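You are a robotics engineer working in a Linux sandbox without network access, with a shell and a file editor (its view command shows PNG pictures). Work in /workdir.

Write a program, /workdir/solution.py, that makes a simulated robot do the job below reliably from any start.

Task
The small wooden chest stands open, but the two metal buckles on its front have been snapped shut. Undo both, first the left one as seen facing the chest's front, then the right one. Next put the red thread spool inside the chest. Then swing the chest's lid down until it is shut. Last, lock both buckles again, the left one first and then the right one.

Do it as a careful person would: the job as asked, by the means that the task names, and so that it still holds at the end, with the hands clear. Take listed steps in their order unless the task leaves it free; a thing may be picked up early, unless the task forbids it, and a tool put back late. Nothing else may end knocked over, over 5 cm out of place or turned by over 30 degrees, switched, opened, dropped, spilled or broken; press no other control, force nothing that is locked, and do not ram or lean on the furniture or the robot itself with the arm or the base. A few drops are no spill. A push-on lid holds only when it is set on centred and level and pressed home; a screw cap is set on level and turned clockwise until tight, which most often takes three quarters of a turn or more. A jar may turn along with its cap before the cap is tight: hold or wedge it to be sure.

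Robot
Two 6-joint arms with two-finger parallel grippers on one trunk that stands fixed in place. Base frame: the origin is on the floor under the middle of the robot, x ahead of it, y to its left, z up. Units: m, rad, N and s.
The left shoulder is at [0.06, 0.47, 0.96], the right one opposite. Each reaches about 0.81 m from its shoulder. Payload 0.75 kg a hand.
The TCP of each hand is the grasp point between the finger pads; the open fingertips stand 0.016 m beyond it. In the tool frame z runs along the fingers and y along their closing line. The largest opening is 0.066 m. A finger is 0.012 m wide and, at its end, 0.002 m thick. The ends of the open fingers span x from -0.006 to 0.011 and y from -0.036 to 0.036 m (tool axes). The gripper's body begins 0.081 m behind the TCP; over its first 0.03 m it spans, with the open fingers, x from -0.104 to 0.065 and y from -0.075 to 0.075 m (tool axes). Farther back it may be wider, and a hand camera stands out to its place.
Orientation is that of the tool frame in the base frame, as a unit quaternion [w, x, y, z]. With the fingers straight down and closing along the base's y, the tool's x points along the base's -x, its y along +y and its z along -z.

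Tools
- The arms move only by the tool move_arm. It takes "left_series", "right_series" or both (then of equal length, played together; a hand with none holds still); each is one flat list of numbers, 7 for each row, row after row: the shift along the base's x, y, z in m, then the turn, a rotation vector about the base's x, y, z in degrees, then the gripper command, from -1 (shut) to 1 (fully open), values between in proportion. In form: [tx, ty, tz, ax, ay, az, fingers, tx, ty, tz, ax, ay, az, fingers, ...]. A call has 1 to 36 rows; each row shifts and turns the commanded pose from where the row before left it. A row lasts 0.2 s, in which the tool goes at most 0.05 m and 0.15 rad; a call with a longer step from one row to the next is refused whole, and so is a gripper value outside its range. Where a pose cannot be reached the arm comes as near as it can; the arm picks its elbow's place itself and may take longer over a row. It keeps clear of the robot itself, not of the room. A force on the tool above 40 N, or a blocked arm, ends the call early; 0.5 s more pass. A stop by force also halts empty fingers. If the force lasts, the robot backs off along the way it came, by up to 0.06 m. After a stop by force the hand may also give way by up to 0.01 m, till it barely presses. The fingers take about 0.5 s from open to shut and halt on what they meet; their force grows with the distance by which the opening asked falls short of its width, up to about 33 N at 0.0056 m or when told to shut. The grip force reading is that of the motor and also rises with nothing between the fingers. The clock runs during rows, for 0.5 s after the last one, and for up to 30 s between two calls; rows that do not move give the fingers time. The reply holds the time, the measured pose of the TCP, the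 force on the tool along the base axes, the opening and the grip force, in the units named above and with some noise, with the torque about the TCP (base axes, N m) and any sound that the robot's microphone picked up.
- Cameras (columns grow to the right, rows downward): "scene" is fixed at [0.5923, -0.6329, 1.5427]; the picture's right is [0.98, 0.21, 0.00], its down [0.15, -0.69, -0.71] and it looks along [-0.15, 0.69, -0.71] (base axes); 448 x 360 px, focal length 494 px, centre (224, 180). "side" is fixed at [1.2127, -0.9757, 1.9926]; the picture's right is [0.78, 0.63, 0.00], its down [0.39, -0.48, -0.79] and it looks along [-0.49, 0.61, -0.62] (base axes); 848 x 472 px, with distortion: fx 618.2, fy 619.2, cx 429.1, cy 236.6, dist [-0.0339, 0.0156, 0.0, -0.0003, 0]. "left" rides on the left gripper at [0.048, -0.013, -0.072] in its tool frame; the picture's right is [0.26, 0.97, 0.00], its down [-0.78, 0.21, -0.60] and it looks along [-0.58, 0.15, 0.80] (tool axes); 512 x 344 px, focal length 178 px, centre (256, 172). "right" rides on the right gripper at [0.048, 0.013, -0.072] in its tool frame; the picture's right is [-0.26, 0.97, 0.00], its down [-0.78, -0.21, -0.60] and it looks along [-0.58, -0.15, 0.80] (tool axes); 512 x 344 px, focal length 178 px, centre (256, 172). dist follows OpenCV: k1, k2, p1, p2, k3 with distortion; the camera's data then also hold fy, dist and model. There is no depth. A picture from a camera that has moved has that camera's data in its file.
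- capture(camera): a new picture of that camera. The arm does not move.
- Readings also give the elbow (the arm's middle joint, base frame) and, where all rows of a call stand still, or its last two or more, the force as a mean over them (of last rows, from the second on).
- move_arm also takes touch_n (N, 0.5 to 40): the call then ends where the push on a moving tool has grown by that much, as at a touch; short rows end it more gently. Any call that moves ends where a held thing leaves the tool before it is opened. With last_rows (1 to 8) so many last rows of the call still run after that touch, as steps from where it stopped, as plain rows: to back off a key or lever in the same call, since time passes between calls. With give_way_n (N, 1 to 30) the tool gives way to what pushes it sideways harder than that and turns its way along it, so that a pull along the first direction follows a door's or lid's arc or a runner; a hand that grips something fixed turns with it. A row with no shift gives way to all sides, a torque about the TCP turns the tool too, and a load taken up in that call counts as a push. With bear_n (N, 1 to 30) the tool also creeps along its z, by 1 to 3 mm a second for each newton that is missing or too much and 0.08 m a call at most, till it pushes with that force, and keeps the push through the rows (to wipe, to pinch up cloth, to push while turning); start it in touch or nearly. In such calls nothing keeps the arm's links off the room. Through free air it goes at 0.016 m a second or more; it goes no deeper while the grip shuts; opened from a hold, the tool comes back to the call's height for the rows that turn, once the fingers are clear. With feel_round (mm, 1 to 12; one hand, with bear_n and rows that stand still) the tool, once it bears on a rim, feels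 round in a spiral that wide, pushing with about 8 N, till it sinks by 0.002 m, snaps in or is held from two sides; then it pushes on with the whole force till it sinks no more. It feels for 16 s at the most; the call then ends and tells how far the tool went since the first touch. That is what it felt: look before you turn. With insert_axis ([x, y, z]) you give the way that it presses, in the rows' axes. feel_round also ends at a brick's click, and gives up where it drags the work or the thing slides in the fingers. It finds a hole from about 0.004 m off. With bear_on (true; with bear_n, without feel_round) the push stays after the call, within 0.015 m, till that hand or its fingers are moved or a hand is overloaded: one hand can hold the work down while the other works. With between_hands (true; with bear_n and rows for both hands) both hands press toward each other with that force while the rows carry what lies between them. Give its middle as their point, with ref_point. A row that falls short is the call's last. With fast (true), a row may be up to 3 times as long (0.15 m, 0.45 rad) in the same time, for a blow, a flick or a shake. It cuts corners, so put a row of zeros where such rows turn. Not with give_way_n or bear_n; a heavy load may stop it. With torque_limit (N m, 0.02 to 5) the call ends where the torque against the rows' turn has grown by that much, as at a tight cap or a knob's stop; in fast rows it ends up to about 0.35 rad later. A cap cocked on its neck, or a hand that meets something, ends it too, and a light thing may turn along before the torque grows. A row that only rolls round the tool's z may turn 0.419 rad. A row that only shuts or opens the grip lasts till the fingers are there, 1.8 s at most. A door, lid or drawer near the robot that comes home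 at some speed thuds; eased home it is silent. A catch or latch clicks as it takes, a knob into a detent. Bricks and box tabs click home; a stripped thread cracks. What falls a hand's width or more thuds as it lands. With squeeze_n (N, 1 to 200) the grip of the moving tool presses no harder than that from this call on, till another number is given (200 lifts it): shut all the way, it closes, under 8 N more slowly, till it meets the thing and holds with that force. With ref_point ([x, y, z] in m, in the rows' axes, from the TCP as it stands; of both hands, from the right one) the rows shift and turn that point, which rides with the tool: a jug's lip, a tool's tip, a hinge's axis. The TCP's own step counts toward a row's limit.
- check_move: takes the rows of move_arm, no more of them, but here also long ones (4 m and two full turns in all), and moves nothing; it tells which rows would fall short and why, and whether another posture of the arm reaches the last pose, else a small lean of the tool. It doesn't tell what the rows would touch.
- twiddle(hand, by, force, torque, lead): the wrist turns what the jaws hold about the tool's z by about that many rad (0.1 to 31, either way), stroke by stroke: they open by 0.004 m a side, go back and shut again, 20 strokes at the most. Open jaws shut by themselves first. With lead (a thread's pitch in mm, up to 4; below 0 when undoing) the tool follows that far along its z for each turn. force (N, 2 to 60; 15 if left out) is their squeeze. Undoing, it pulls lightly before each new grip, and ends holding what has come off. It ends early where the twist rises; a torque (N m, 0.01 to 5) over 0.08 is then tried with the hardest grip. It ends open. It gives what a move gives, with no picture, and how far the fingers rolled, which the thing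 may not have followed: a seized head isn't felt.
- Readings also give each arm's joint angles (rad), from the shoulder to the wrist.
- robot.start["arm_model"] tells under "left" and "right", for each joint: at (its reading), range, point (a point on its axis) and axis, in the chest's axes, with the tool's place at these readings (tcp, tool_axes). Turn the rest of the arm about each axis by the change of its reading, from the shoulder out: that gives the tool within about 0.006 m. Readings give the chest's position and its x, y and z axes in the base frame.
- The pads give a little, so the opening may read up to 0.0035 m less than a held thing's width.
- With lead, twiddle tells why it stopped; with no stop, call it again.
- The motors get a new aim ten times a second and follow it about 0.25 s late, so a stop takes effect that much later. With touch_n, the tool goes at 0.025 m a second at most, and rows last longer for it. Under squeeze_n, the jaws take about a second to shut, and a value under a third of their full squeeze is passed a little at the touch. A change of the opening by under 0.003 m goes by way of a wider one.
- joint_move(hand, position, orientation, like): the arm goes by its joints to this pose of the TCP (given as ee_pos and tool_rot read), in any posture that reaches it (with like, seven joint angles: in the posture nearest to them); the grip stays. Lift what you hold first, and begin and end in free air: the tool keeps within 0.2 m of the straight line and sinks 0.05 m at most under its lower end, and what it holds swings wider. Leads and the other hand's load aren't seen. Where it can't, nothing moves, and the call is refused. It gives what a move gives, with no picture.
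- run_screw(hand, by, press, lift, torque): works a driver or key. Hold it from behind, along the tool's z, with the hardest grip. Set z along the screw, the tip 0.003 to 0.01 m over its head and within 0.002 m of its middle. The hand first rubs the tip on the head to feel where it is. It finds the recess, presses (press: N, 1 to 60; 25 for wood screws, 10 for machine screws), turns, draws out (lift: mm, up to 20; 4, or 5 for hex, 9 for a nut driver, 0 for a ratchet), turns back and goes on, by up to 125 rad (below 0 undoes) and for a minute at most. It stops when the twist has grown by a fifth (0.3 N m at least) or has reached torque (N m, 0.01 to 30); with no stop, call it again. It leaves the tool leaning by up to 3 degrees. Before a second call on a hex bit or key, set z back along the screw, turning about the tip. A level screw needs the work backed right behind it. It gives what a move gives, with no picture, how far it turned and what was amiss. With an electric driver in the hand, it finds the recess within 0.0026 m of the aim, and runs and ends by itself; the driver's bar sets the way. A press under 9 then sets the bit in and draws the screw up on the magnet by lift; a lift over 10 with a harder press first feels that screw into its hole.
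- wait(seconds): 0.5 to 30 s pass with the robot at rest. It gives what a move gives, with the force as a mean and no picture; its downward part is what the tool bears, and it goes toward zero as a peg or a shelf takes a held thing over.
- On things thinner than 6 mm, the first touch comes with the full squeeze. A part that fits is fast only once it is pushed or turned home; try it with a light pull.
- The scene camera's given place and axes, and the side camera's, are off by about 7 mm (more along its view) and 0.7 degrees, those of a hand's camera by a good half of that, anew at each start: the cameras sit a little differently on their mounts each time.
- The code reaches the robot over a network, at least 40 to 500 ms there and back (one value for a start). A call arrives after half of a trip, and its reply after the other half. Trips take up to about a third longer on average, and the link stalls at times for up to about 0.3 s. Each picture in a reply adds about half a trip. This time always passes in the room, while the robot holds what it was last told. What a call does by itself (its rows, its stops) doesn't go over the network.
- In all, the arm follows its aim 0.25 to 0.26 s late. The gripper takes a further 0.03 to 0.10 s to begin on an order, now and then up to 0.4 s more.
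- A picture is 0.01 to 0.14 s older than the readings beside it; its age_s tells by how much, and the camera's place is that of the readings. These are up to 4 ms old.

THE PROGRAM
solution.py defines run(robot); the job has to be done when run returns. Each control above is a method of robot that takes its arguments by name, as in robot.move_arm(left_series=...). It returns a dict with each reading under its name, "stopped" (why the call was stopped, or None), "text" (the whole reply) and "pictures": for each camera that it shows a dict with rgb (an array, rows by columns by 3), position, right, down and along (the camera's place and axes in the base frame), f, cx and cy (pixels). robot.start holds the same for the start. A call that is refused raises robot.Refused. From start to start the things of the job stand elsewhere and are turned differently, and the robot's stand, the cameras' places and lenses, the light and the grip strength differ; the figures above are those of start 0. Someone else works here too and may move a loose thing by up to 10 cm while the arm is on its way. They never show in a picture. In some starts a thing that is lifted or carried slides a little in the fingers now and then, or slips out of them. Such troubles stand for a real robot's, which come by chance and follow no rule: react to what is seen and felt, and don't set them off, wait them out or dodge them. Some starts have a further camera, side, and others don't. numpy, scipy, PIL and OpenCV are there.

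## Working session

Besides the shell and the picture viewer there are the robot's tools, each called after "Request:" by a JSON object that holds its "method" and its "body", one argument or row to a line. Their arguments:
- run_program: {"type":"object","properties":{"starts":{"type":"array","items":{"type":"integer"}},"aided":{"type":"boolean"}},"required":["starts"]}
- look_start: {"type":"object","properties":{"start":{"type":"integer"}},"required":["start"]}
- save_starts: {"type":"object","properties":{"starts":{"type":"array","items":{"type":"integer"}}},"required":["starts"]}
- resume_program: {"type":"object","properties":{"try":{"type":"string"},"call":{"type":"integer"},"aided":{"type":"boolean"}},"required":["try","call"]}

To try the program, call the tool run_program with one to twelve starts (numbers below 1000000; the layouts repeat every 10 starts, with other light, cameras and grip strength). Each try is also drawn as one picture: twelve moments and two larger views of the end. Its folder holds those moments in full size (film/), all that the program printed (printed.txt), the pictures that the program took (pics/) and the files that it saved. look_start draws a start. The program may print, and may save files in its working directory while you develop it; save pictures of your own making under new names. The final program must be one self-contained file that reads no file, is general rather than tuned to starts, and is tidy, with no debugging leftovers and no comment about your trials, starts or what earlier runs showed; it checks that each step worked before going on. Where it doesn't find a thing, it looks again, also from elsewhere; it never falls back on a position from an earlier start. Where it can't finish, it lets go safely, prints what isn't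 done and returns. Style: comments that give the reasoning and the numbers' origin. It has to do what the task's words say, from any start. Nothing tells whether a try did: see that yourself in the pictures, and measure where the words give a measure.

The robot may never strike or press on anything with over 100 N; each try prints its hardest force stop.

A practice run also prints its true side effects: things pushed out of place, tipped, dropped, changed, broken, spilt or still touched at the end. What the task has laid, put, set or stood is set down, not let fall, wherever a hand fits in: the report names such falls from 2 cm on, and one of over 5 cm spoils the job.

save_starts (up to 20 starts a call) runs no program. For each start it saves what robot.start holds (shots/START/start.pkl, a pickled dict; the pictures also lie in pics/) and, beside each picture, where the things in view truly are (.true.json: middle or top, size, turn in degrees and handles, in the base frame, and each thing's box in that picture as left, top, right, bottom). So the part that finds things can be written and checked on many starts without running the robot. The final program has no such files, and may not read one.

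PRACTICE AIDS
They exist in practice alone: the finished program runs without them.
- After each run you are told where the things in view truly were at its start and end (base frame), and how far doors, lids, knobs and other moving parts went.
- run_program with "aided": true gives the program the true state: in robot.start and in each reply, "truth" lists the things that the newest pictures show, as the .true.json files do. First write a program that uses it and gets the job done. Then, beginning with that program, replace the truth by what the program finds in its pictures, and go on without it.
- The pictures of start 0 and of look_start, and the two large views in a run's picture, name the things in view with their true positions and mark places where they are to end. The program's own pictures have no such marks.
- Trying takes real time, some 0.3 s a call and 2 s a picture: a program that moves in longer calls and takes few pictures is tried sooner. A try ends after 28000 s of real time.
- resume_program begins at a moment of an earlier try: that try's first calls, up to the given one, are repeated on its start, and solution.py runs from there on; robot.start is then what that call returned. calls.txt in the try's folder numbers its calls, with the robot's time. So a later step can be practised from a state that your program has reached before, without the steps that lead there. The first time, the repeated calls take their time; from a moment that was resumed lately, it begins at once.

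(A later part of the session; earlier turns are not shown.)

```bash
cd /workdir && f() { sed 's/LB=[-0-9]* //; s/RB=[-0-9]* //; s/S\[.*//; s/| dq.*F /F /; s/  */ /g' | cut -c1-125; }; awk '/take_lid left/{p=1} p{print} /= lid_angle \[\] 0.0/{exit}' runs/021_start44/dbg.txt | f | grep -v mount | head -64; echo; grep -B4 -A6 FAILED runs/021_start42/dbg.txt | f; for s in runs/02[01]_*; do grep -A3 "take_lid left" $s/dbg.txt | grep " fit" | awk '{printf "%s ", $0}' | sed 's/  */ /g'; grep "> c.* swing_lid" $s/dbg.txt | head -1 | grep -o "miss \[[^]]*\]" | tr '\n' ' '; grep "lid_angle scene" $s/dbg.txt | sed -n 2p | grep -o "L=[0-9]*"; done | sed 's/  */ /g'
```

```text
26 c81 t131 take_lid left tip [-302. 1.6 300.1] gap 66.2 | L=95 LLS=90 RLS=90 C(0.600 0.006 -45) 
 fit 0.81 [-4.9 -8.1 14.3]
 > c83 take_lid l to [-208. 110.1 210.3] miss [ 0.6 -0.3 0.2] F [-10 0 6] gap 66.2
27 c84 t139 take_lid left tip [-207.4 109.8 210.5] gap 66.2 | L=95 LLS=90 C(0.600 0.006 -45) 
 fit 0.80 [5. 3.7 3.6]
 > c85 take_lid l to [-162. 110.1 210.3] miss [ 0.4 1. -0.9] F [-11 5 5] gap 66.2
 > c87 swing_lid l to [-162. 60.9 208.3] miss [-0.9 -4.4 -5.9] F [ 1 -2 4] gap 40.4
 > c88 lid_angle r to [ 100. -220. 220.] miss [0.1 0.2 2.5] F [-12 -4 -1] gap 60.6
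28 c89 t148 lid_angle right tip [ 100.1 -219.8 222.5] gap 60.6 | L=33 LLS=39 RLS=41 C(0.600 0.006 -45) 
 fit 0.84 [-0.2 0.1 -0.2]
29 c90 t148 lid_angle scene | L=33 LLS=39 RLS=41 C(0.600 0.006 -45) 
 fit 0.65 [ 0.9 -0.6 -0.3]
 = lid_angle [] 34.0
 FAILED the lid hasn't followed the left hand ['run', 'run', 'persist', 'shut_lid', 'take_right_strap']
 > c91 swing_lid l to [-162. 45.1 198.5] miss [-1.4 7.2 3.5] F [7 1 8] gap 40.2
 > c92 withdraw r to [ 101. -248.3 249.5] miss [ 0. -1.4 6.5] F [12 7 -1] gap 60.6
 > c93 withdraw r to [ 101. -248.3 249.5] miss [ 0.1 -0.7 -0.5] F [1 0 7] gap 65.9
 > c94 withdraw l to [-203.6 51.2 201.4] miss [-0.8 -2.5 0.6] F [10 -5 -9] gap 40.1
 > c95 withdraw l to [-203.6 51.2 220. ] miss [ 0.1 -0.5 2.6] F [ -2 0 -12] gap 65.9
30 c98 t168 check_chest right tip [ -48.7 -193.2 222.4] gap 65.9 | L=33 LLS=38 RLS=41 C(0.600 0.007 -45) 
 fit 0.88 [-0.7 2.3 0.5]
 > c99 lid_angle r to [ 100. -220. 220.] miss [-1.2 -3.5 4.5] F [14 6 -2] gap 65.9
31 c100 t171 lid_angle right tip [ 98.8 -223.5 224.5] gap 65.9 | L=33 LLS=38 RLS=41 C(0.600 0.007 -45) 
 fit 0.87 [ 2.6 -2.3 0. ]
32 c101 t171 lid_angle scene | L=33 LLS=38 RLS=41 C(0.600 0.007 -45) 
 fit 0.66 [ 2. -1.3 -0.2]
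 = lid_angle [] 34.0
33 c103 t178 take_lid left tip [-301.5 1.6 300.1] gap 65.9 | L=33 LLS=38 RLS=41 C(0.600 0.007 -45) 
 fit 0.73 [-2.9 2.4 -4.5]
 > c105 take_lid l to [-208. 43.3 197. ] miss [1.2 0.3 1.2] F [-8 4 7] gap 65.9
34 c106 t186 take_lid left tip [-206.8 43.7 198.2] gap 65.9 | L=33 LLS=38 RLS=41 C(0.600 0.007 -45) 
 fit 0.57 [0. 0. 0.]
 > c107 take_lid l to [-162. 43.3 197. ] miss [0.5 0.6 0.8] F [-10 7 4] gap 65.9
 > c109 swing_lid l to [-162. 60.9 208.3] miss [ 0.5 -6.7 -6.6] F [ -4 -2 -12] gap 40.6
 > c110 lid_angle r to [ 100. -220. 220.] miss [ 0.9 -1.8 2. ] F [-11 -6 -1] gap 65.9
35 c111 t193 lid_angle right tip [ 100.9 -221.8 222. ] gap 65.9 | L=34 LLS=38 RLS=41 C(0.600 0.007 -45) 
 fit 0.86 [-0. -0.3 -0.6]
36 c112 t193 lid_angle scene | L=35 LLS=38 RLS=41 C(0.600 0.007 -45) 
 fit 0.66 [ 1. -0.2 -0.2]
 = lid_angle [] 35.0
 > c113 take_right_strap r to [173.8 -88.5 209. ] miss [ 0. 0. -0.1] F [-15 -4 1] gap 49.9
37 c114 t201 take_right_strap right tip [173.9 -88.4 208.8] gap 49.9 | L=37 LLS=38 RLS=41 C(0.600 0.007 -45) 
 fit 0.59 [0. 0. 0.] 0.59 0.66
 > c115 take_right_strap r to [173.8 -45.1 184. ] miss [ 0.3 0.1 -0.9] F [-17 -7 2] gap 49.9
 pinch at [174.9 -44.1 183.5] gap 28.2
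 > c117 take_right_strap r to [166.5 -86. 192.9] miss [ 0. 0.5 -4.4] F [ 1 0 -10] gap 28.0
 > c119 take_left_strap l to [-201. 61.4 208.1] miss [-0.3 -1.2 -1.6] F [11 -6 -8] gap 49.9
 > c120 take_left_strap l to [-210. -29. 178.7] miss [ 0.3 -0. 1.8] F [ 1 1 -11] gap 0.2
 > c121 take_left_strap l to [-166. -29. 178.7] miss [-0.2 -1.7 0.4] F [-8 10 2] gap 0.2
 > c122 take_left_strap l to [-166. -87. 203.7] miss [-0.5 2.6 -0.4] F [-2 6 -9] gap 0.2
 > c123 lower_lid r to [165.3 -96.5 173.6] miss [ 1.5 -1.3 -3.9] F [20 7 -3] gap 27.4
 > c123 lower_lid l to [-166. -98.3 185.1] miss [-1.4 1.5 -2.6] F [1 2 8] gap 0.2
 > c124 lower_lid r to [ 163.9 -105.5 129.1] miss [ 0.7 -2.7 -5.4] F [2 0 5] gap 27.3
 > c124 lower_lid l to [-166. -106. 144.3] miss [-1.3 -1.4 -2.1] F [ 2 -2 6] gap 0.2
 > c125 lower_lid r to [ 163.3 -106.1 106.1] miss [ 0.7 -2.3 -5.3] F [ 3 -1 4] gap 27.4
 > c125 lower_lid l to [-166. -106. 125.] miss [-1.7 -0.5 -3.2] F [ 1 -2 6] gap 0.2
 > c126 lower_lid l to [-215. -106. 125.] miss [ 0.2 1.5 -2.3] F [ 7 -10 -9] gap 0.2
 > c127 lower_lid r to [ 162.6 -103.9 82.9] miss [ 1.2 1.5 -2.2] F [-8 -4 4] gap 27.4
 ! 128 move_arm withdraw t 234.0 ['heard: thud']
 > c129 withdraw r to [ 164.8 -131.6 108.1] miss [ 1.2 0.8 -0.3] F [16 6 -7] gap 50.6
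 > c130 withdraw r to [ 164.8 -131.6 220. ] miss [2.5 0.7 1.1] F [ 1 -1 -8] gap 65.9
 > c131 withdraw l to [-254. -104.7 138.5] miss [ 0.7 1.2 -0. ] F [ 8 -8 -9] gap 0.2
 > c132 withdraw l to [-254. -104.7 220. ] miss [-0.2 -1.1 3.5] F [ -2 -3 -11] gap 65.9
 > c134 lid_angle r to [ 100. -220. 220.] miss [0.8 0.5 4. ] F [14 5 0] gap 65.9

 = lid_angle [] 0.0
 > c128 swing_buckle r to [-166.5 -190. 230. ] miss [ 0.8 -0.1 -0.2] F [ -9 -18 -6] gap 65.8
36 c129 t223 swing_buckle right tip [-165.7 -190.1 229.8] gap 65.8 | L=-0 LLS=-3 RLS=-4 C(0.600 0.012 -45) 
 fit 0.58 [0. 0. 0.] 0.58 0.67
 FAILED the right hand's camera doesn't show the chest where it was ['run', 'run', 'persist', 'swing_buckle', 'locate']
 > c130 withdraw r to [-165.7 -208.8 265.1] miss [-1.9 1.3 1.9] F [ 0 -1 -9] gap 65.8
 > c131 withdraw r to [-165.7 -208.8 265.1] miss [-1.7 -0.3 2.3] F [ 8 16 2] gap 65.8
37 c134 t228 check_chest right tip [ -51. -190.6 228.9] gap 65.8 | L=-0 LLS=-3 RLS=-4 C(0.600 0.012 -45) 
 fit 0.65 [ 3.9 -2.8 -0.4] 0.65 0.67
 > c135 swing_buckle r to [-166.5 -190. 230. ] miss [-0.2 0.6 0.6] F [ -9 -18 -7] gap 65.8
38 c136 t230 swing_buckle right tip [-166.7 -189.4 230.6] gap 65.8 | L=-0 LLS=-3 RLS=-4 C(0.600 0.012 -45) 
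 fit 0.82 [1.1 8. 5.4] fit 0.72 [ 4. -3.2 0.4] miss [ 0.6 -2.8 -4.4] L=43
 fit 0.83 [-14.9 -10.2 10. ] fit 0.78 [ 2.2 1.6 -1.2] miss [ 0.7 -5.6 -6.3] L=38
 fit 0.81 [-0.9 7. 1.7] fit 0.78 [ 1.7 4.1 -0.5] miss [-0.3 -3.9 -3.7] L=43
 fit 0.82 [ -4.4 -11.7 18.2] fit 0.76 [ 1.3 2. -2.8] miss [-1. -3.2 -4.2] L=39
 fit 0.80 [-3.2 -1.7 9.2] fit 0.73 [ 5. 8. -0.6] miss [-0.6 -4.1 -2.9] L=43
 fit 0.84 [-7.3 -2.8 6.4] fit 0.70 [5.1 7.6 1.5] miss [ 0.5 -3.8 -3.9] L=41
 fit 0.81 [-3.3 -1.6 -0.5] fit 0.78 [ 1.1 -3.5 -0.7] miss [-1.7 -3.8 -4.3] L=43
 fit 0.80 [-3.2 7.2 1.3] fit 0.73 [ 5.8 -1.5 -0. ] miss [-0.4 -2.6 -4.9] L=40
 fit 0.83 [-5.1 -2.2 10.6] fit 0.65 [-0.4 -2.7 -1. ] miss [-0. -4.6 -2.6] L=41
 fit 0.80 [6.8 1.8 5.5] fit 0.76 [5.8 6.1 2.7] miss [-0.1 -3.2 -3.1] L=45
 fit 0.80 [-7.2 -3.8 9.4] fit 0.77 [ 5.2 0.9 -0.3] miss [-0.2 -4.4 -2.5] L=40
 fit 0.80 [-2.3 -1.8 4.4] fit 0.79 [ 4.9 12.6 9.8] miss [-1. -2.7 -2.6] L=37
 fit 0.79 [-7.4 3.7 4.9] fit 0.85 [ 6.4 2.2 -0.2] miss [-0.1 -3.4 -4.2] L=43
 fit 0.82 [-8.3 -8.3 7.8] fit 0.65 [ 1.4 0.9 -9.2] miss [ 0.2 -3.2 -3.3] L=46
 fit 0.77 [-0.8 8.2 1.1] fit 0.79 [7.1 4.1 1.3] miss [-1.8 -5.1 -4.9] L=41
 fit 0.81 [-4.9 -8.1 14.3] fit 0.80 [5. 3.7 3.6] fit 0.73 [-2.9 2.4 -4.5] fit 0.57 [0. 0. 0.] miss [-0.9 -4.4 -5.9] L=33
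 fit 0.78 [-1.6 -0.1 8.7] fit 0.66 [ 2.1 9.4 -0.6] miss [ 0. -4.3 -3.9] L=42
 fit 0.84 [-2.8 -3.4 6. ] fit 0.78 [4.6 7.7 8.9] miss [-0.4 -3.7 -5.2] L=35
 fit 0.78 [-9.8 -2.3 1.1] fit 0.56 [0. 0. 0.] miss [-1.5 -2.3 -5.7] L=39
 fit 0.83 [-7.9 4.1 5.4] fit 0.68 [ 2.5 -0.4 -0.5] miss [-0.3 -4.7 -5.4] L=40
 fit 0.79 [-6.5 -2.5 14.1] fit 0.80 [ 1.2 -2.4 -1.6] miss [ 0.7 -3.3 -1.1] L=43
 fit 0.76 [-5.2 -1.6 7.3] fit 0.69 [ 2.1 10.1 -9.5] miss [-0.4 -1.4 -2.1] L=53
```

```bash
cd /workdir && ls && wc -l src/*.py && cat dev/mk.sh && cat src/70_lid.py
```

```text
__pycache__
dev
pics
runs
shots
solution.py
src
start0
   98 src/10_head.py
  153 src/20_arm.py
  256 src/30_vision.py
  151 src/32_search.py
  211 src/40_world.py
   97 src/50_buckles.py
  159 src/60_spool.py
  144 src/70_lid.py
   92 src/80_job.py
 1361 total
#!/bin/bash
# mk.sh [dbg]: build solution.py, with the logging layer if asked
cd /workdir; cat src/[0-8]*.py ${1:+dev/dbg.py} ${2:+dev/$2} > solution.py; python3 -m py_compile solution.py && date
# ---------------------------------------------------------------- the lid

# Two stiff straps hang from the lid's front corners. Left to themselves they land on
# the side walls and prop the lid at 32 degrees, or on the buckles' pads at 16. So
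# the left hand tips the lid only to 44. From there the right hand lowers it by the
# right strap, while the left hand holds the left strap away from the front.
STRAP_PIVOT = np.array([0.0, -0.0908, 0.146])       # on the shut lid
STRAP_SKEW = 0.19       # the right strap's hinge is askew: it swings this much along u
STRAP_HOLD = 0.06       # from the pivot to where the right hand pinches
PROPPED, HANDOVER = 32.0, 44.0


def lid_angle(world):
    """The lid's angle. One view alone can take the lid's top edge for its lower one."""
    world.move("right", ((0.10, -0.22, 0.22), tool_axes(42)))
    world.settle("right")
    world.lid = None
    angles = np.arange(0, LID_OPEN + 1)
    scores = sum(lid_scores(world.look(name), angles) for name in ("right", "scene"))
    angle = angles[scores.argmax()]
    # It is seen to within 3 degrees; past its balance at 74 it rests on its stop.
    world.lid = 0.0 if angle <= 3 else LID_OPEN if angle > 85 else angle
    return world.lid


def around_lid(angle, radius, depth=0.019):
    """The left hand's pose around the lid's left end, this far from the hinge."""
    tip = (-HALF_U + depth, LID_HINGE[1] - radius, RIM + LID_HEIGHT / 2)
    return on_lid(tip, angle), about_u(-angle) @ tool_axes(0, -90, 90)


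def take_lid(world):
    """Put the left fingers loosely around the lid's end; returns how far from the hinge."""
    lid = world.lid
    # At 65 mm they stay below the strap. A low lid leaves the 34 mm that the lower
    # finger needs only farther out.
    radius = max(0.065, 0.034 / np.sin(np.radians(lid)))
    if radius > 0.15:
        raise Failed("the lid stands ajar")
    world.jump("left", world.posture("left", *left_overview(-0.3)))
    world.locate("left")
    tip, axes = around_lid(lid, radius)
    beside = np.array([-0.26, min(0.04, tip[1]), 0.24])
    world.jump("left", world.posture("left", beside, axes, near=ELBOW_BENT))
    world.move("left", around_lid(lid, radius, depth=-0.027))
    world.look("left")
    if world.reach("left", (tip, axes)) > 0.01:
        raise Failed("the left hand doesn't get to the lid")
    world.grip("left", LID_HEIGHT + 0.007)
    return radius


def swing_lid(world, start, end, radius):
    """Take the lid from one angle to another between the left fingers."""
    world.lid = None
    # In the loose grip, the lid hangs 9 mm lower than the hand.
    angles = np.linspace(start, end + np.degrees(0.009 / radius), 9)
    if not world.sweep("left", *[around_lid(angle, radius) for angle in angles]):
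        raise Failed("the lid doesn't swing")


def on_right_strap(lid, swing, pitch, depth=0.010):
    """The right hand's pose on its strap, which is swung outwards by swing degrees."""
    bend = np.radians(lid - swing)
    along = np.array([STRAP_SKEW * np.sin(bend), np.sin(bend), -np.cos(bend)])
    axes = tool_axes(pitch)
    point = on_lid(STRAP_PIVOT + [BUCKLE_U["right"], 0, 0] + STRAP_HOLD * along, lid)
    return point + depth * axes[:, 2], axes


def behind_left_strap(lid, ahead=0.028, below=0.045, u=-0.166):
    """The left fingertips' pose behind their strap, but never close to the front wall."""
    _, v, w = on_lid(STRAP_PIVOT, lid)
    return np.array([u, max(v - ahead, -0.106), max(w - below, 0.125)]), tool_axes(20, -90)


def take_right_strap(world):
    """Pinch the right strap by its edges and swing it out, clear of the front rim."""
    hanging = -5
    for _ in range(3):
        lid = lid_angle(world)
        if not PROPPED + 2 < lid < HANDOVER + 12:
            raise Failed("the lid hasn't followed the left hand")
        world.aim_fingers("right", 0.05)
        before = on_right_strap(lid, hanging, 30, depth=-0.04)
        world.move("right", before, squeeze_n=FULL_SQUEEZE)
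        world.look("right")
        world.reach("right", on_right_strap(lid, hanging, 30))
        # The strap is 26 mm wide, and a light pinch lets it turn in the pads.
        if 0.02 < world.grip("right", 0, squeeze_n=8) < 0.031:
            poses = [on_right_strap(lid, hanging + (35 - hanging) * t, 30 + 12 * t)
                     for t in np.linspace(0, 1, 7)[1:]]
            if world.sweep("right", *poses) and world.arms["right"].gap > 0.018:
                return
        world.grip("right", 0.05)
        world.sweep("right", before)
    raise Failed("the right strap can't be gripped")


def take_left_strap(world, lid):
    """Let go of the lid, and sweep the left strap outwards from behind with shut fingers."""
    world.grip("left", 0.05)
    tip, axes = world.tip("left")
    world.move("left", (tip - [0.04, 0, 0], axes))
    world.aim_fingers("left", 0)
    world.move("left", behind_left_strap(lid, -0.03, 0.07, u=-0.21))
    world.move("left", behind_left_strap(lid, -0.03, 0.07), step=0.012)
    world.sweep("left", behind_left_strap(lid), step=0.012)


def lower_lid(world, lid):
    """Ease the lid shut by its right strap, with the left one held out till it passes its pad."""
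    world.lid = None
    # The strap slides a little in the pinch, so the lid can be home from 10 degrees on.
    for start, end, step in ((lid, 28, 2), (28, 14, 2), (14, 7, 0.5)):
        angles = np.linspace(start, end, int((start - end) / step) + 2)[1:]
        right = [on_right_strap(angle, min(35, 20 + angle / 2), 42) for angle in angles]
        left = [behind_left_strap(angle) for angle in angles]
        went = world.follow({"right": world.postures("right", right),
                             "left": world.postures("left", left)})
        if not went or world.miss("right", right[-1][0]) > 0.02:
            raise Failed("the lid is caught on its way down")
    world.sweep("left", behind_left_strap(7, u=-0.215), step=0.012)
    world.sweep("right", on_right_strap(0, 20, 42), step=0.0006)


def shut_lid(world):
    """Shut the lid, be it wide open or propped on a strap, and see that it is shut."""
    if lid_angle(world) > 0:
        lid, radius = world.lid, take_lid(world)
        swing_lid(world, lid, HANDOVER, radius)
        try:
            take_right_strap(world)
        except Failed:
            swing_lid(world, HANDOVER, PROPPED - 4, radius)     # so that it doesn't fall
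            raise
        take_left_strap(world, world.lid)
        lower_lid(world, world.lid)
        clear_hands(world)
        world.spread = world.doubt(0.003)
        if lid_angle(world) > 0:
            raise Failed("the lid stands ajar")
```

```bash
cd /workdir && cat src/10_head.py src/20_arm.py src/40_world.py
```

```text
"""Undo a chest's two buckles, put the red spool in, shut the lid, lock up again.

The arm's readings are off by millimetres and degrees, while a buckle is only
20 mm long. So everything is planned in the chest's own frame, and the hand
cameras measure where the fingers truly are in it, by fitting the chest's edges
and the fingers' edges to each picture.

Chest frame: origin on the table under the chest's middle, u to the right as
seen facing its front, v towards its back, w up. Lengths are in metres.
"""
import copy
import itertools

import cv2
import numpy as np
from scipy.ndimage import binary_dilation
from scipy.spatial.transform import Rotation

# The chest's measures come from fitting its edges in pictures from many sides.
HALF_U, HALF_V, RIM, WALL = 0.181, 0.087, 0.147, 0.008
LID_HEIGHT, LID_OPEN = 0.033, 95.0
LID_HINGE = np.array([0.0, 0.088, RIM])
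BAND_U, BAND_THICK = 0.1535, 0.0015     # inner edge of the leather corner bands
BUCKLE_U = {"left": -0.1665, "right": 0.1665}
BUCKLE_V, BUCKLE_W = -0.093, 0.066      # the buckles' hinge
BUCKLE_LENGTH = 0.020                   # from the hinge to the outer bar
LOOP_WIDTH = 0.0365                     # the opening with a loop's side wires pinched
LOCKED, UNDONE = 170.0, 0.0             # degrees up from hanging straight down
BOX_TOP = 0.109                         # the closed box that fills the chest's right third
SPOOL_RADIUS, SPOOL_HALF = 0.014, 0.0215
THREAD_RADIUS, THREAD_HALF = 0.0125, 0.018
UP = np.array([0.0, 0.0, 1.0])
TABLE_Z = 0.76                          # first guess, refined with the chest's pose

# Tool frame: the middle of the fingertips' end edge, and the widest opening.
TIP = np.array([0.0026, 0.0, 0.016])
MAX_GAP = 0.066
FULL_SQUEEZE = 200      # lifts the limit on the grip

# Postures to start the search for joint angles from.
HOME_POSTURE = np.array([0.0, -0.34, 1.58, 0.0, 1.9, 0.0])
ELBOW_BENT = np.array([0.4, 0.3, 2.2, -0.4, -1.0, 0.3])     # wrist tipped up, for a level hand


class Failed(Exception):
    """A step can't be finished; the text says why."""


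class OutOfReach(Failed):
    """The arm has no posture for a pose."""


def unit(v):
    return np.asarray(v, float) / np.linalg.norm(v)


def turn(vector):
    """Rotation matrix of a rotation vector."""
    return cv2.Rodrigues(np.asarray(vector, float))[0]


def turn_between(start, end):
    """Rotation vector that takes one orientation to another."""
    return Rotation.from_matrix(end @ start.T).as_rotvec()


def about_u(degrees):
    return turn([np.radians(degrees), 0, 0])


def about_w(degrees):
    return turn([0, 0, np.radians(degrees)])


def tool_axes(pitch, yaw=0.0, roll=0.0):
    """Fingers along v and closing along u, then dipped, swung and rolled (degrees)."""
    level = np.array([[0.0, -1, 0], [0, 0, 1], [-1, 0, 0]])
    return about_w(yaw) @ about_u(-pitch) @ level @ about_w(roll)


def shifted(pose, delta):
    """A pose moved by a shift (3 numbers) and a rotation vector (3 numbers)."""
    return pose[0] + delta[:3], turn(delta[3:]) @ pose[1]


def pose_change(start, end):
    return np.r_[end[0] - start[0], turn_between(start[1], end[1])]


def on_lid(points, angle):
    """Where points of the shut lid are when it stands open by angle degrees."""
    return (np.asarray(points, float) - LID_HINGE) @ about_u(-angle).T + LID_HINGE


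def over_chest(point):
    return bool(abs(point[0]) < HALF_U and abs(point[1]) < HALF_V)


# ---------------------------------------------------------------- the arms

class Arm:
    """One arm in its own readings: its kinematics, and its joints' friction."""

    JOINTS = [0, 1, 3, 4, 5, 6]     # the third of the seven readings is no joint
    # A joint sticks while reading minus command is within a band (rad). The
    # shoulder's and elbow's bands are wide and offset by gravity. These are
    # typical edges, for a rising and a falling angle, measured in free moves.
    BANDS = {"left": np.array([[-2.5, 1, -4, -4, -3, -4], [2.5, 38, 16, 4, 5.5, 4]]) * 1e-3,
             "right": np.array([[-2.5, 5, -4, -4, -3, -4], [2.5, 49, 16, 4, 5.5, 4]]) * 1e-3}

    def __init__(self, robot, hand):
        self.hand = hand
        model = robot.start["arm_model"][hand]
        trunk = np.array(robot.start["chest position"])
        self.at = np.array(model["at"])[self.JOINTS]
        self.limits = np.array(model["range"])[self.JOINTS]
        self.points = np.array(model["point"])[self.JOINTS] + trunk
        self.axes = np.array([unit(model["axis"][j]) for j in self.JOINTS])
        self.tcp = np.array(model["tcp"]) + trunk
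        self.tcp_axes = Rotation.from_matrix(np.array(model["tool_axes"]).T).as_matrix()
        self.band, self.grip = self.BANDS[hand], 1.0
        self.read(robot.start)
        self.halt()

    def forward(self, q, jacobian=False):
        """Pose of the TCP at these joint angles."""
        axes, shift, joints = np.eye(3), np.zeros(3), []
        for point, axis, angle in zip(self.points, self.axes, q - self.at):
            joints.append((axes @ point + shift, axes @ axis))
            step = turn(axis * angle)
            shift = shift + axes @ (point - step @ point)
            axes = axes @ step
        pose = axes @ self.tcp + shift, axes @ self.tcp_axes
        if not jacobian:
            return pose
        points, directions = np.array(joints).transpose(1, 0, 2)
        return pose, np.vstack([np.cross(directions, pose[0] - points).T, directions.T])

    def inverse(self, pose, q):
        """Joint angles near q for a pose, with room left for the friction's lead."""
        low, high = self.limits[:, 0] + 0.05, self.limits[:, 1] - 0.05
        low[2] = 0.42       # the elbow is straight at 0.2 rad, and weak close to that
        for _ in range(80):
            now, jac = self.forward(q, jacobian=True)
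            error = pose_change(now, pose)
            if np.linalg.norm(error) < 3e-5:
                return q
            step = jac.T @ np.linalg.solve(jac @ jac.T + 2e-5 * np.eye(6), error)
            q = np.clip(q + step * min(1.0, 0.2 / np.abs(step).max()), low, high)
        raise OutOfReach(f"the {self.hand} arm can't reach {np.round(pose[0], 3)}")

    def read(self, reply):
        self.gap = reply[self.hand + "_finger_gap"]
        # The angles are rounded to 1 mrad; the TCP's reading is finer and refines them.
        q = np.array(reply[self.hand + "_joint angles"])[self.JOINTS]
        pose, jac = self.forward(q, jacobian=True)
        miss = np.array(reply[self.hand + "_ee_pos"]) - pose[0]
        self.q = q + jac[:3].T @ np.linalg.solve(jac[:3] @ jac[:3].T + 3e-3 * np.eye(3), miss)

    def halt(self):
        """After a stop, the robot commands a pose that is close to the measured one."""
        self.command, self.lag, self.command_known = self.forward(self.q), np.zeros(6), False

    def commands(self, postures):
        """Poses to command so that the joints pass these postures in spite of friction."""
        self.goal, self.travel, commands = self.q, np.zeros(6), []
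        for posture in postures:
            step, self.goal = posture - self.goal, posture
            self.travel = np.where(step * self.travel >= 0, self.travel + step, step)
            self.lag = np.select([self.travel > 0.0015, self.travel < -0.0015], self.band, self.lag)
            commands.append(self.forward(posture - self.lag))
        return commands

    def learn_friction(self):
        """Refine the bands by what a slow move through free air fell short.

        The three wrist joints are left out: their misses are scatter, not friction.
        """
        miss = np.clip(self.q - self.goal, -0.01, 0.01) * (np.abs(self.travel) > 0.004)
        gain = np.where([self.travel > 0, self.travel < 0], 0.3, 0.1) * [1, 1, 1, 0, 0, 0]
        typical = self.BANDS[self.hand]
        self.band = np.clip(self.band + gain * miss, typical - 0.01, typical + 0.01)


class Body:
    """The robot's controls, with both arms kept up to date by every reply."""

    def __init__(self, robot):
        self.robot = robot
        self.arms = {hand: Arm(robot, hand) for hand in ("left", "right")}
        self.clicks = 0

    def call(self, control, **arguments):
        try:
            reply = getattr(self.robot, control)(**arguments)
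        except self.robot.Refused as refusal:
            raise Failed(f"{control} was refused: {refusal}") from refusal
        for arm in self.arms.values():
            if arm.hand + "_ee_pos" in reply:       # a picture comes without readings
                arm.read(reply)
        self.clicks += "click" in reply.get("text", "")
        return reply

    def play(self, rows, **options):
        """Play a list of rows for each hand that moves; False if the robot stopped early."""
        for first in range(0, max(map(len, rows.values())), 36):
            series = {hand + "_series": np.ravel(own[first:first + 36]).tolist()
                      for hand, own in rows.items()}
            if self.call("move_arm", **series, **options)["stopped"]:
                for hand in rows:
                    self.arms[hand].halt()
                return False
        return True

    def follow(self, postures, **options):
        """Take each hand that moves through its list of postures, all in step."""
        arms = [self.arms[hand] for hand in postures]
        rows = {hand: [] for hand in postures}
        for targets in zip(*[arm.commands(postures[arm.hand]) for arm in arms]):
            changes = np.array([pose_change(arm.command, t) for arm, t in zip(arms, targets)])
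            # A row may go 0.05 m and 0.15 rad.
            sizes = np.linalg.norm(changes.reshape(-1, 2, 3), axis=2) / [0.049, 0.148]
            count = int(sizes.max()) + 1
            for arm, step, target in zip(arms, changes / count, targets):
                rows[arm.hand] += [[*step[:3], *np.degrees(step[3:]), arm.grip]] * count
                arm.command = target
        return self.play(rows, **options)

    def aim_fingers(self, hand, gap):
        """Let the fingers go to this opening during the next move."""
        self.arms[hand].grip = 2 * gap / MAX_GAP - 1

    def grip(self, hand, gap, **options):
        """Take the fingers to this opening now, and return the one that they reach."""
        self.aim_fingers(hand, gap)
        self.play({hand: [[0, 0, 0, 0, 0, 0, self.arms[hand].grip]] * 2}, **options)
        return self.arms[hand].gap

    def jump(self, hand, q):
        """Go to a posture through free air; this also makes the command known exactly."""
        arm = self.arms[hand]
        position, axes = arm.forward(q)
        reply = self.call("joint_move", hand=hand, position=position.tolist(),
                          orientation=np.roll(Rotation.from_matrix(axes).as_quat(), 1).tolist(),
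                          like=np.insert(q, 2, 0).tolist())
        if reply["stopped"]:
            arm.halt()
            raise Failed(reply["stopped"])
        arm.command, arm.lag, arm.command_known = (position, axes), arm.q - q, True


# ---------------------------------------------------------------- where things are

class World(Body):
    """Kalman filter for the chest's pose and for the errors of arms and cameras."""

    CHEST = slice(0, 4)     # x, y, z and yaw in the base frame
    PART = {"right": slice(4, 10), "left": slice(10, 16),       # true minus read joint angles
            "scene": slice(16, 22), "side": slice(22, 28)}      # true minus given camera pose
    # Right fits find 0.65 to 0.9 of the edges; wrong ones mostly under 0.55.
    GOOD_FIT, SURE_FIT = 0.6, 0.73

    def __init__(self, robot):
        super().__init__(robot)
        self.fixed_cameras = [name for name in ("scene", "side") if name in robot.start["pictures"]]
        self.lid = LID_OPEN     # None while its angle isn't known
        self.held = None        # the spool's centre and axis, in tool axes from the fingertips
        self.spool_from = None  # where its foot stood when it was picked up
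        self.spool_over_chest = False       # whether that is where it last left the fingers
        self.state = np.zeros(28)
        # The task's figures: tools are 2 to 6 degrees off, fixed cameras 7 mm and 0.7 degrees.
        joints, camera = [0.015, 0.02, 0.02, 0.03, 0.04, 0.03], [0.008] * 3 + [0.01] * 3
        self.spread = np.diag([0, 0, 0.008, 0] + joints * 2 + camera * 2) ** 2
        self.mounts, self.finger_pictures, self.last_look, self.calibrated = {}, {}, {}, set()
        for hand, arm in self.arms.items():
            picture = Picture(robot.start["pictures"][hand])
            position, axes = arm.forward(arm.q)
            self.mounts[hand] = axes.T @ (picture.given[0] - position), axes.T @ picture.given[1]
            self.finger_pictures[hand] = [picture]
            self.last_look[hand] = arm.q
        self.given_mounts = dict(self.mounts)

    def tool(self, hand, state=None):
        """True pose of a hand's TCP in the chest frame."""
        state = self.state if state is None else state
        arm = self.arms[hand]
        return in_frame(arm.forward(arm.q + state[self.PART[hand]]), state[self.CHEST])

    def tip(self, hand):
        """True place of a hand's fingertips, and the tool's axes, in the chest frame."""
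        position, axes = self.tool(hand)
        return position + axes @ TIP, axes

    def camera(self, name, picture, state=None):
        """True pose of a camera in the chest frame."""
        state = self.state if state is None else state
        if name not in self.arms:
            return in_frame(shifted(picture.given, state[self.PART[name]]), state[self.CHEST])
        position, axes = self.tool(name, state)
        return position + axes @ self.mounts[name][0], axes @ self.mounts[name][1]

    def calibrate(self, hand):
        """Find where the camera sits on its hand, from how it sees the open fingers.

        In the mean of several pictures the fingers stay sharp and the rest fades.
        """
        pictures, fits = self.finger_pictures[hand], []
        mean = copy.copy(pictures[0])
        mean.smooth = np.mean([picture.smooth for picture in pictures], axis=0)
        # The given place can be over 10 mm off, enough to take one edge of a finger for
        # another, so the fit is begun from all around it.
        for offset in itertools.product((-0.008, 0, 0.008), repeat=3):
            start = shifted(self.given_mounts[hand], np.r_[offset, 0, 0, 0])
            delta, _, found = fit_pose(mean, finger_shape(MAX_GAP), start, np.eye(6) * 0.004 ** 2)
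            fits.append((found, shifted(start, delta)))
        found, mount = max(fits, key=lambda fit: fit[0])
        if found > 0.68:        # right fits find over 0.73 of the edges, wrong ones about 0.6
            self.mounts[hand] = mount
            if len(pictures) >= 4:      # more would change it by 0.1 mm
                self.calibrated.add(hand)

    def capture(self, name):
        picture = Picture(self.call("capture", camera=name)["pictures"][name])
        if name in self.arms:
            arm, part = self.arms[name], self.PART[name]
            if arm.gap > MAX_GAP - 0.001 and name not in self.calibrated:
                self.finger_pictures[name].append(picture)
                self.calibrate(name)
            cover_fingers(picture, self.mounts[name], arm.gap)
            # Play and sag make the joints' errors drift by some mrad as the arm moves.
            drift = 0.0015 + 0.012 * np.minimum(np.abs(arm.q - self.last_look[name]), 0.6)
            self.spread[part, part] += np.diag(drift ** 2)
            self.last_look[name] = arm.q
        picture.pose = self.camera(name, picture)
        return picture

    def doubt(self, distance):
        """The covariance that allows for the chest having been pushed about this far."""
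        return self.spread + np.diag(np.r_[distance, distance, 0, 4 * distance, np.zeros(24)]) ** 2

    def lids(self):
        """The lid's angles to fit with. An open lid can be left out; a shut one hides the rim."""
        return (None, 0.0) if self.lid is None else (self.lid,)

    def fit(self, name, picture, state, spread):
        """Fit the chest in a picture: the share of edges found, the new state and covariance."""
        pose = self.camera(name, picture, state)
        jac = np.zeros((6, len(state)))
        for i in np.r_[self.CHEST, self.PART[name]]:
            nudged = state + 1e-5 * np.eye(len(state))[i]
            jac[:, i] = pose_change(pose, self.camera(name, picture, nudged)) / 1e-5
        before = jac @ spread @ jac.T + np.diag([2e-4] * 3 + [1e-3] * 3) ** 2
        fits = [fit_pose(picture, chest_shape(lid), pose, before) for lid in self.lids()]
        delta, after, found = max(fits, key=lambda fit: fit[2])
        gain = spread @ jac.T @ np.linalg.inv(before)
        return found, state + gain @ delta, spread - gain @ (before - after) @ gain.T

    def accept(self, name, picture, fit):
        picture.fits = fit[0] > self.GOOD_FIT
        if picture.fits:
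            self.state, self.spread = fit[1:]
        picture.pose = self.camera(name, picture)
        return picture

    def look(self, name):
        """Take a picture and learn from it, if the chest fits in it."""
        picture = self.capture(name)
        fit = self.fit(name, picture, self.state, self.spread)
        if name == "right" and fit[0] < self.SURE_FIT:
            # Only this camera sees enough of the chest from close by to tell a small push.
            # More freedom always fits a little better, so the gain has to be clear.
            pushed = self.fit(name, picture, self.state, self.doubt(0.012))
            fit = pushed if pushed[0] > fit[0] + 0.15 else fit
        return self.accept(name, picture, fit)

    def locate(self, hand):
        """A look that has to succeed, as the next move depends on it."""
        picture = self.look(hand)
        if not picture.fits:
            raise Failed(f"the {hand} hand's camera doesn't show the chest where it was")
        return picture

    def search(self, name):
        """Look for the chest anywhere in a camera's picture; True if it is found."""
        picture = self.capture(name)
        fits = [self.fit(name, picture, np.r_[frame, self.state[4:]], self.doubt(0.015))
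                for lid in self.lids() for frame in chest_candidates(picture, lid)]
        return self.accept(name, picture, max(fits, key=lambda fit: fit[0])).fits

    def posture(self, hand, tip, axes, near=None):
        """The joint readings at which the fingertips are at tip, in the chest frame."""
        arm, error = self.arms[hand], self.state[self.PART[hand]]
        near = arm.q if near is None else near
        frame = turn([0, 0, self.state[3]])
        pose = self.state[:3] + frame @ (tip - axes @ TIP), frame @ axes
        return arm.inverse(pose, near + error) - error

    def postures(self, hand, poses):
        """Postures for a row of (tip, axes) poses, each close to the one before."""
        postures = [self.arms[hand].q]
        for pose in poses:
            postures.append(self.posture(hand, *pose, near=postures[-1]))
        return postures[1:]

    def miss(self, hand, tip):
        return np.linalg.norm(self.tip(hand)[0] - tip)

    def sweep(self, hand, *waypoints, step=0.025, **options):
        """Go straight through (tip, axes) waypoints, in touch or not; False after a stop."""
        start, poses = self.tip(hand), []
        for tip, axes in waypoints:
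            change = pose_change(start, (np.array(tip), axes))
            count = int(max(np.linalg.norm(change[:3]) / step, np.linalg.norm(change[3:]) / 0.1)) + 1
            poses += [shifted(start, change * (i + 1) / count) for i in range(count)]
            start = poses[-1]
        return self.follow({hand: self.postures(hand, poses)}, **options)

    def move(self, hand, *waypoints, **options):
        """Go through free air, where friction alone leaves the hand 15 mm off at the most."""
        if not self.sweep(hand, *waypoints, **options) or self.miss(hand, waypoints[-1][0]) > 0.025:
            raise Failed(f"the {hand} hand was held up on its way")

    def settle(self, hand):
        """Rows are relative, so what a stop left unknown of the command is set anew."""
        arm = self.arms[hand]
        if not arm.command_known:
            self.jump(hand, arm.goal - arm.lag)

    def reach(self, hand, pose, step=0.01):
        """Close in slowly on a pose through free air; returns the miss that is left."""
        for _ in range(3):
            self.move(hand, pose, step=step)
            self.arms[hand].learn_friction()
            # The arm scatters by 2 mm around its aim, so less can't be made up for.
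            if self.miss(hand, pose[0]) < 0.0025:
                break
        return self.miss(hand, pose[0])

    def part_with_spool(self):
        self.held, self.spool_over_chest = None, over_chest(self.tip("right")[0])

    def holds_spool(self):
        """Fingers that have lost the spool shut to well under its 25 mm."""
        if self.held is not None and self.arms["right"].gap < 0.015:
            print("The spool has slipped out of the fingers.")
            self.part_with_spool()
        return self.held is not None


def overview(u, v=-0.19, w=0.23):
    """A pose from which the right hand's camera looks down on the table and the chest.

    Its steep dip also keeps the wrist bent, so the hand can travel freely along u.
    """
    return np.array([u, v, w]), tool_axes(62)


def left_overview(u):
    """A pose from which the left hand's camera looks along the chest and into it."""
    return np.array([u, 0, 0.30]), tool_axes(60, -90)
```

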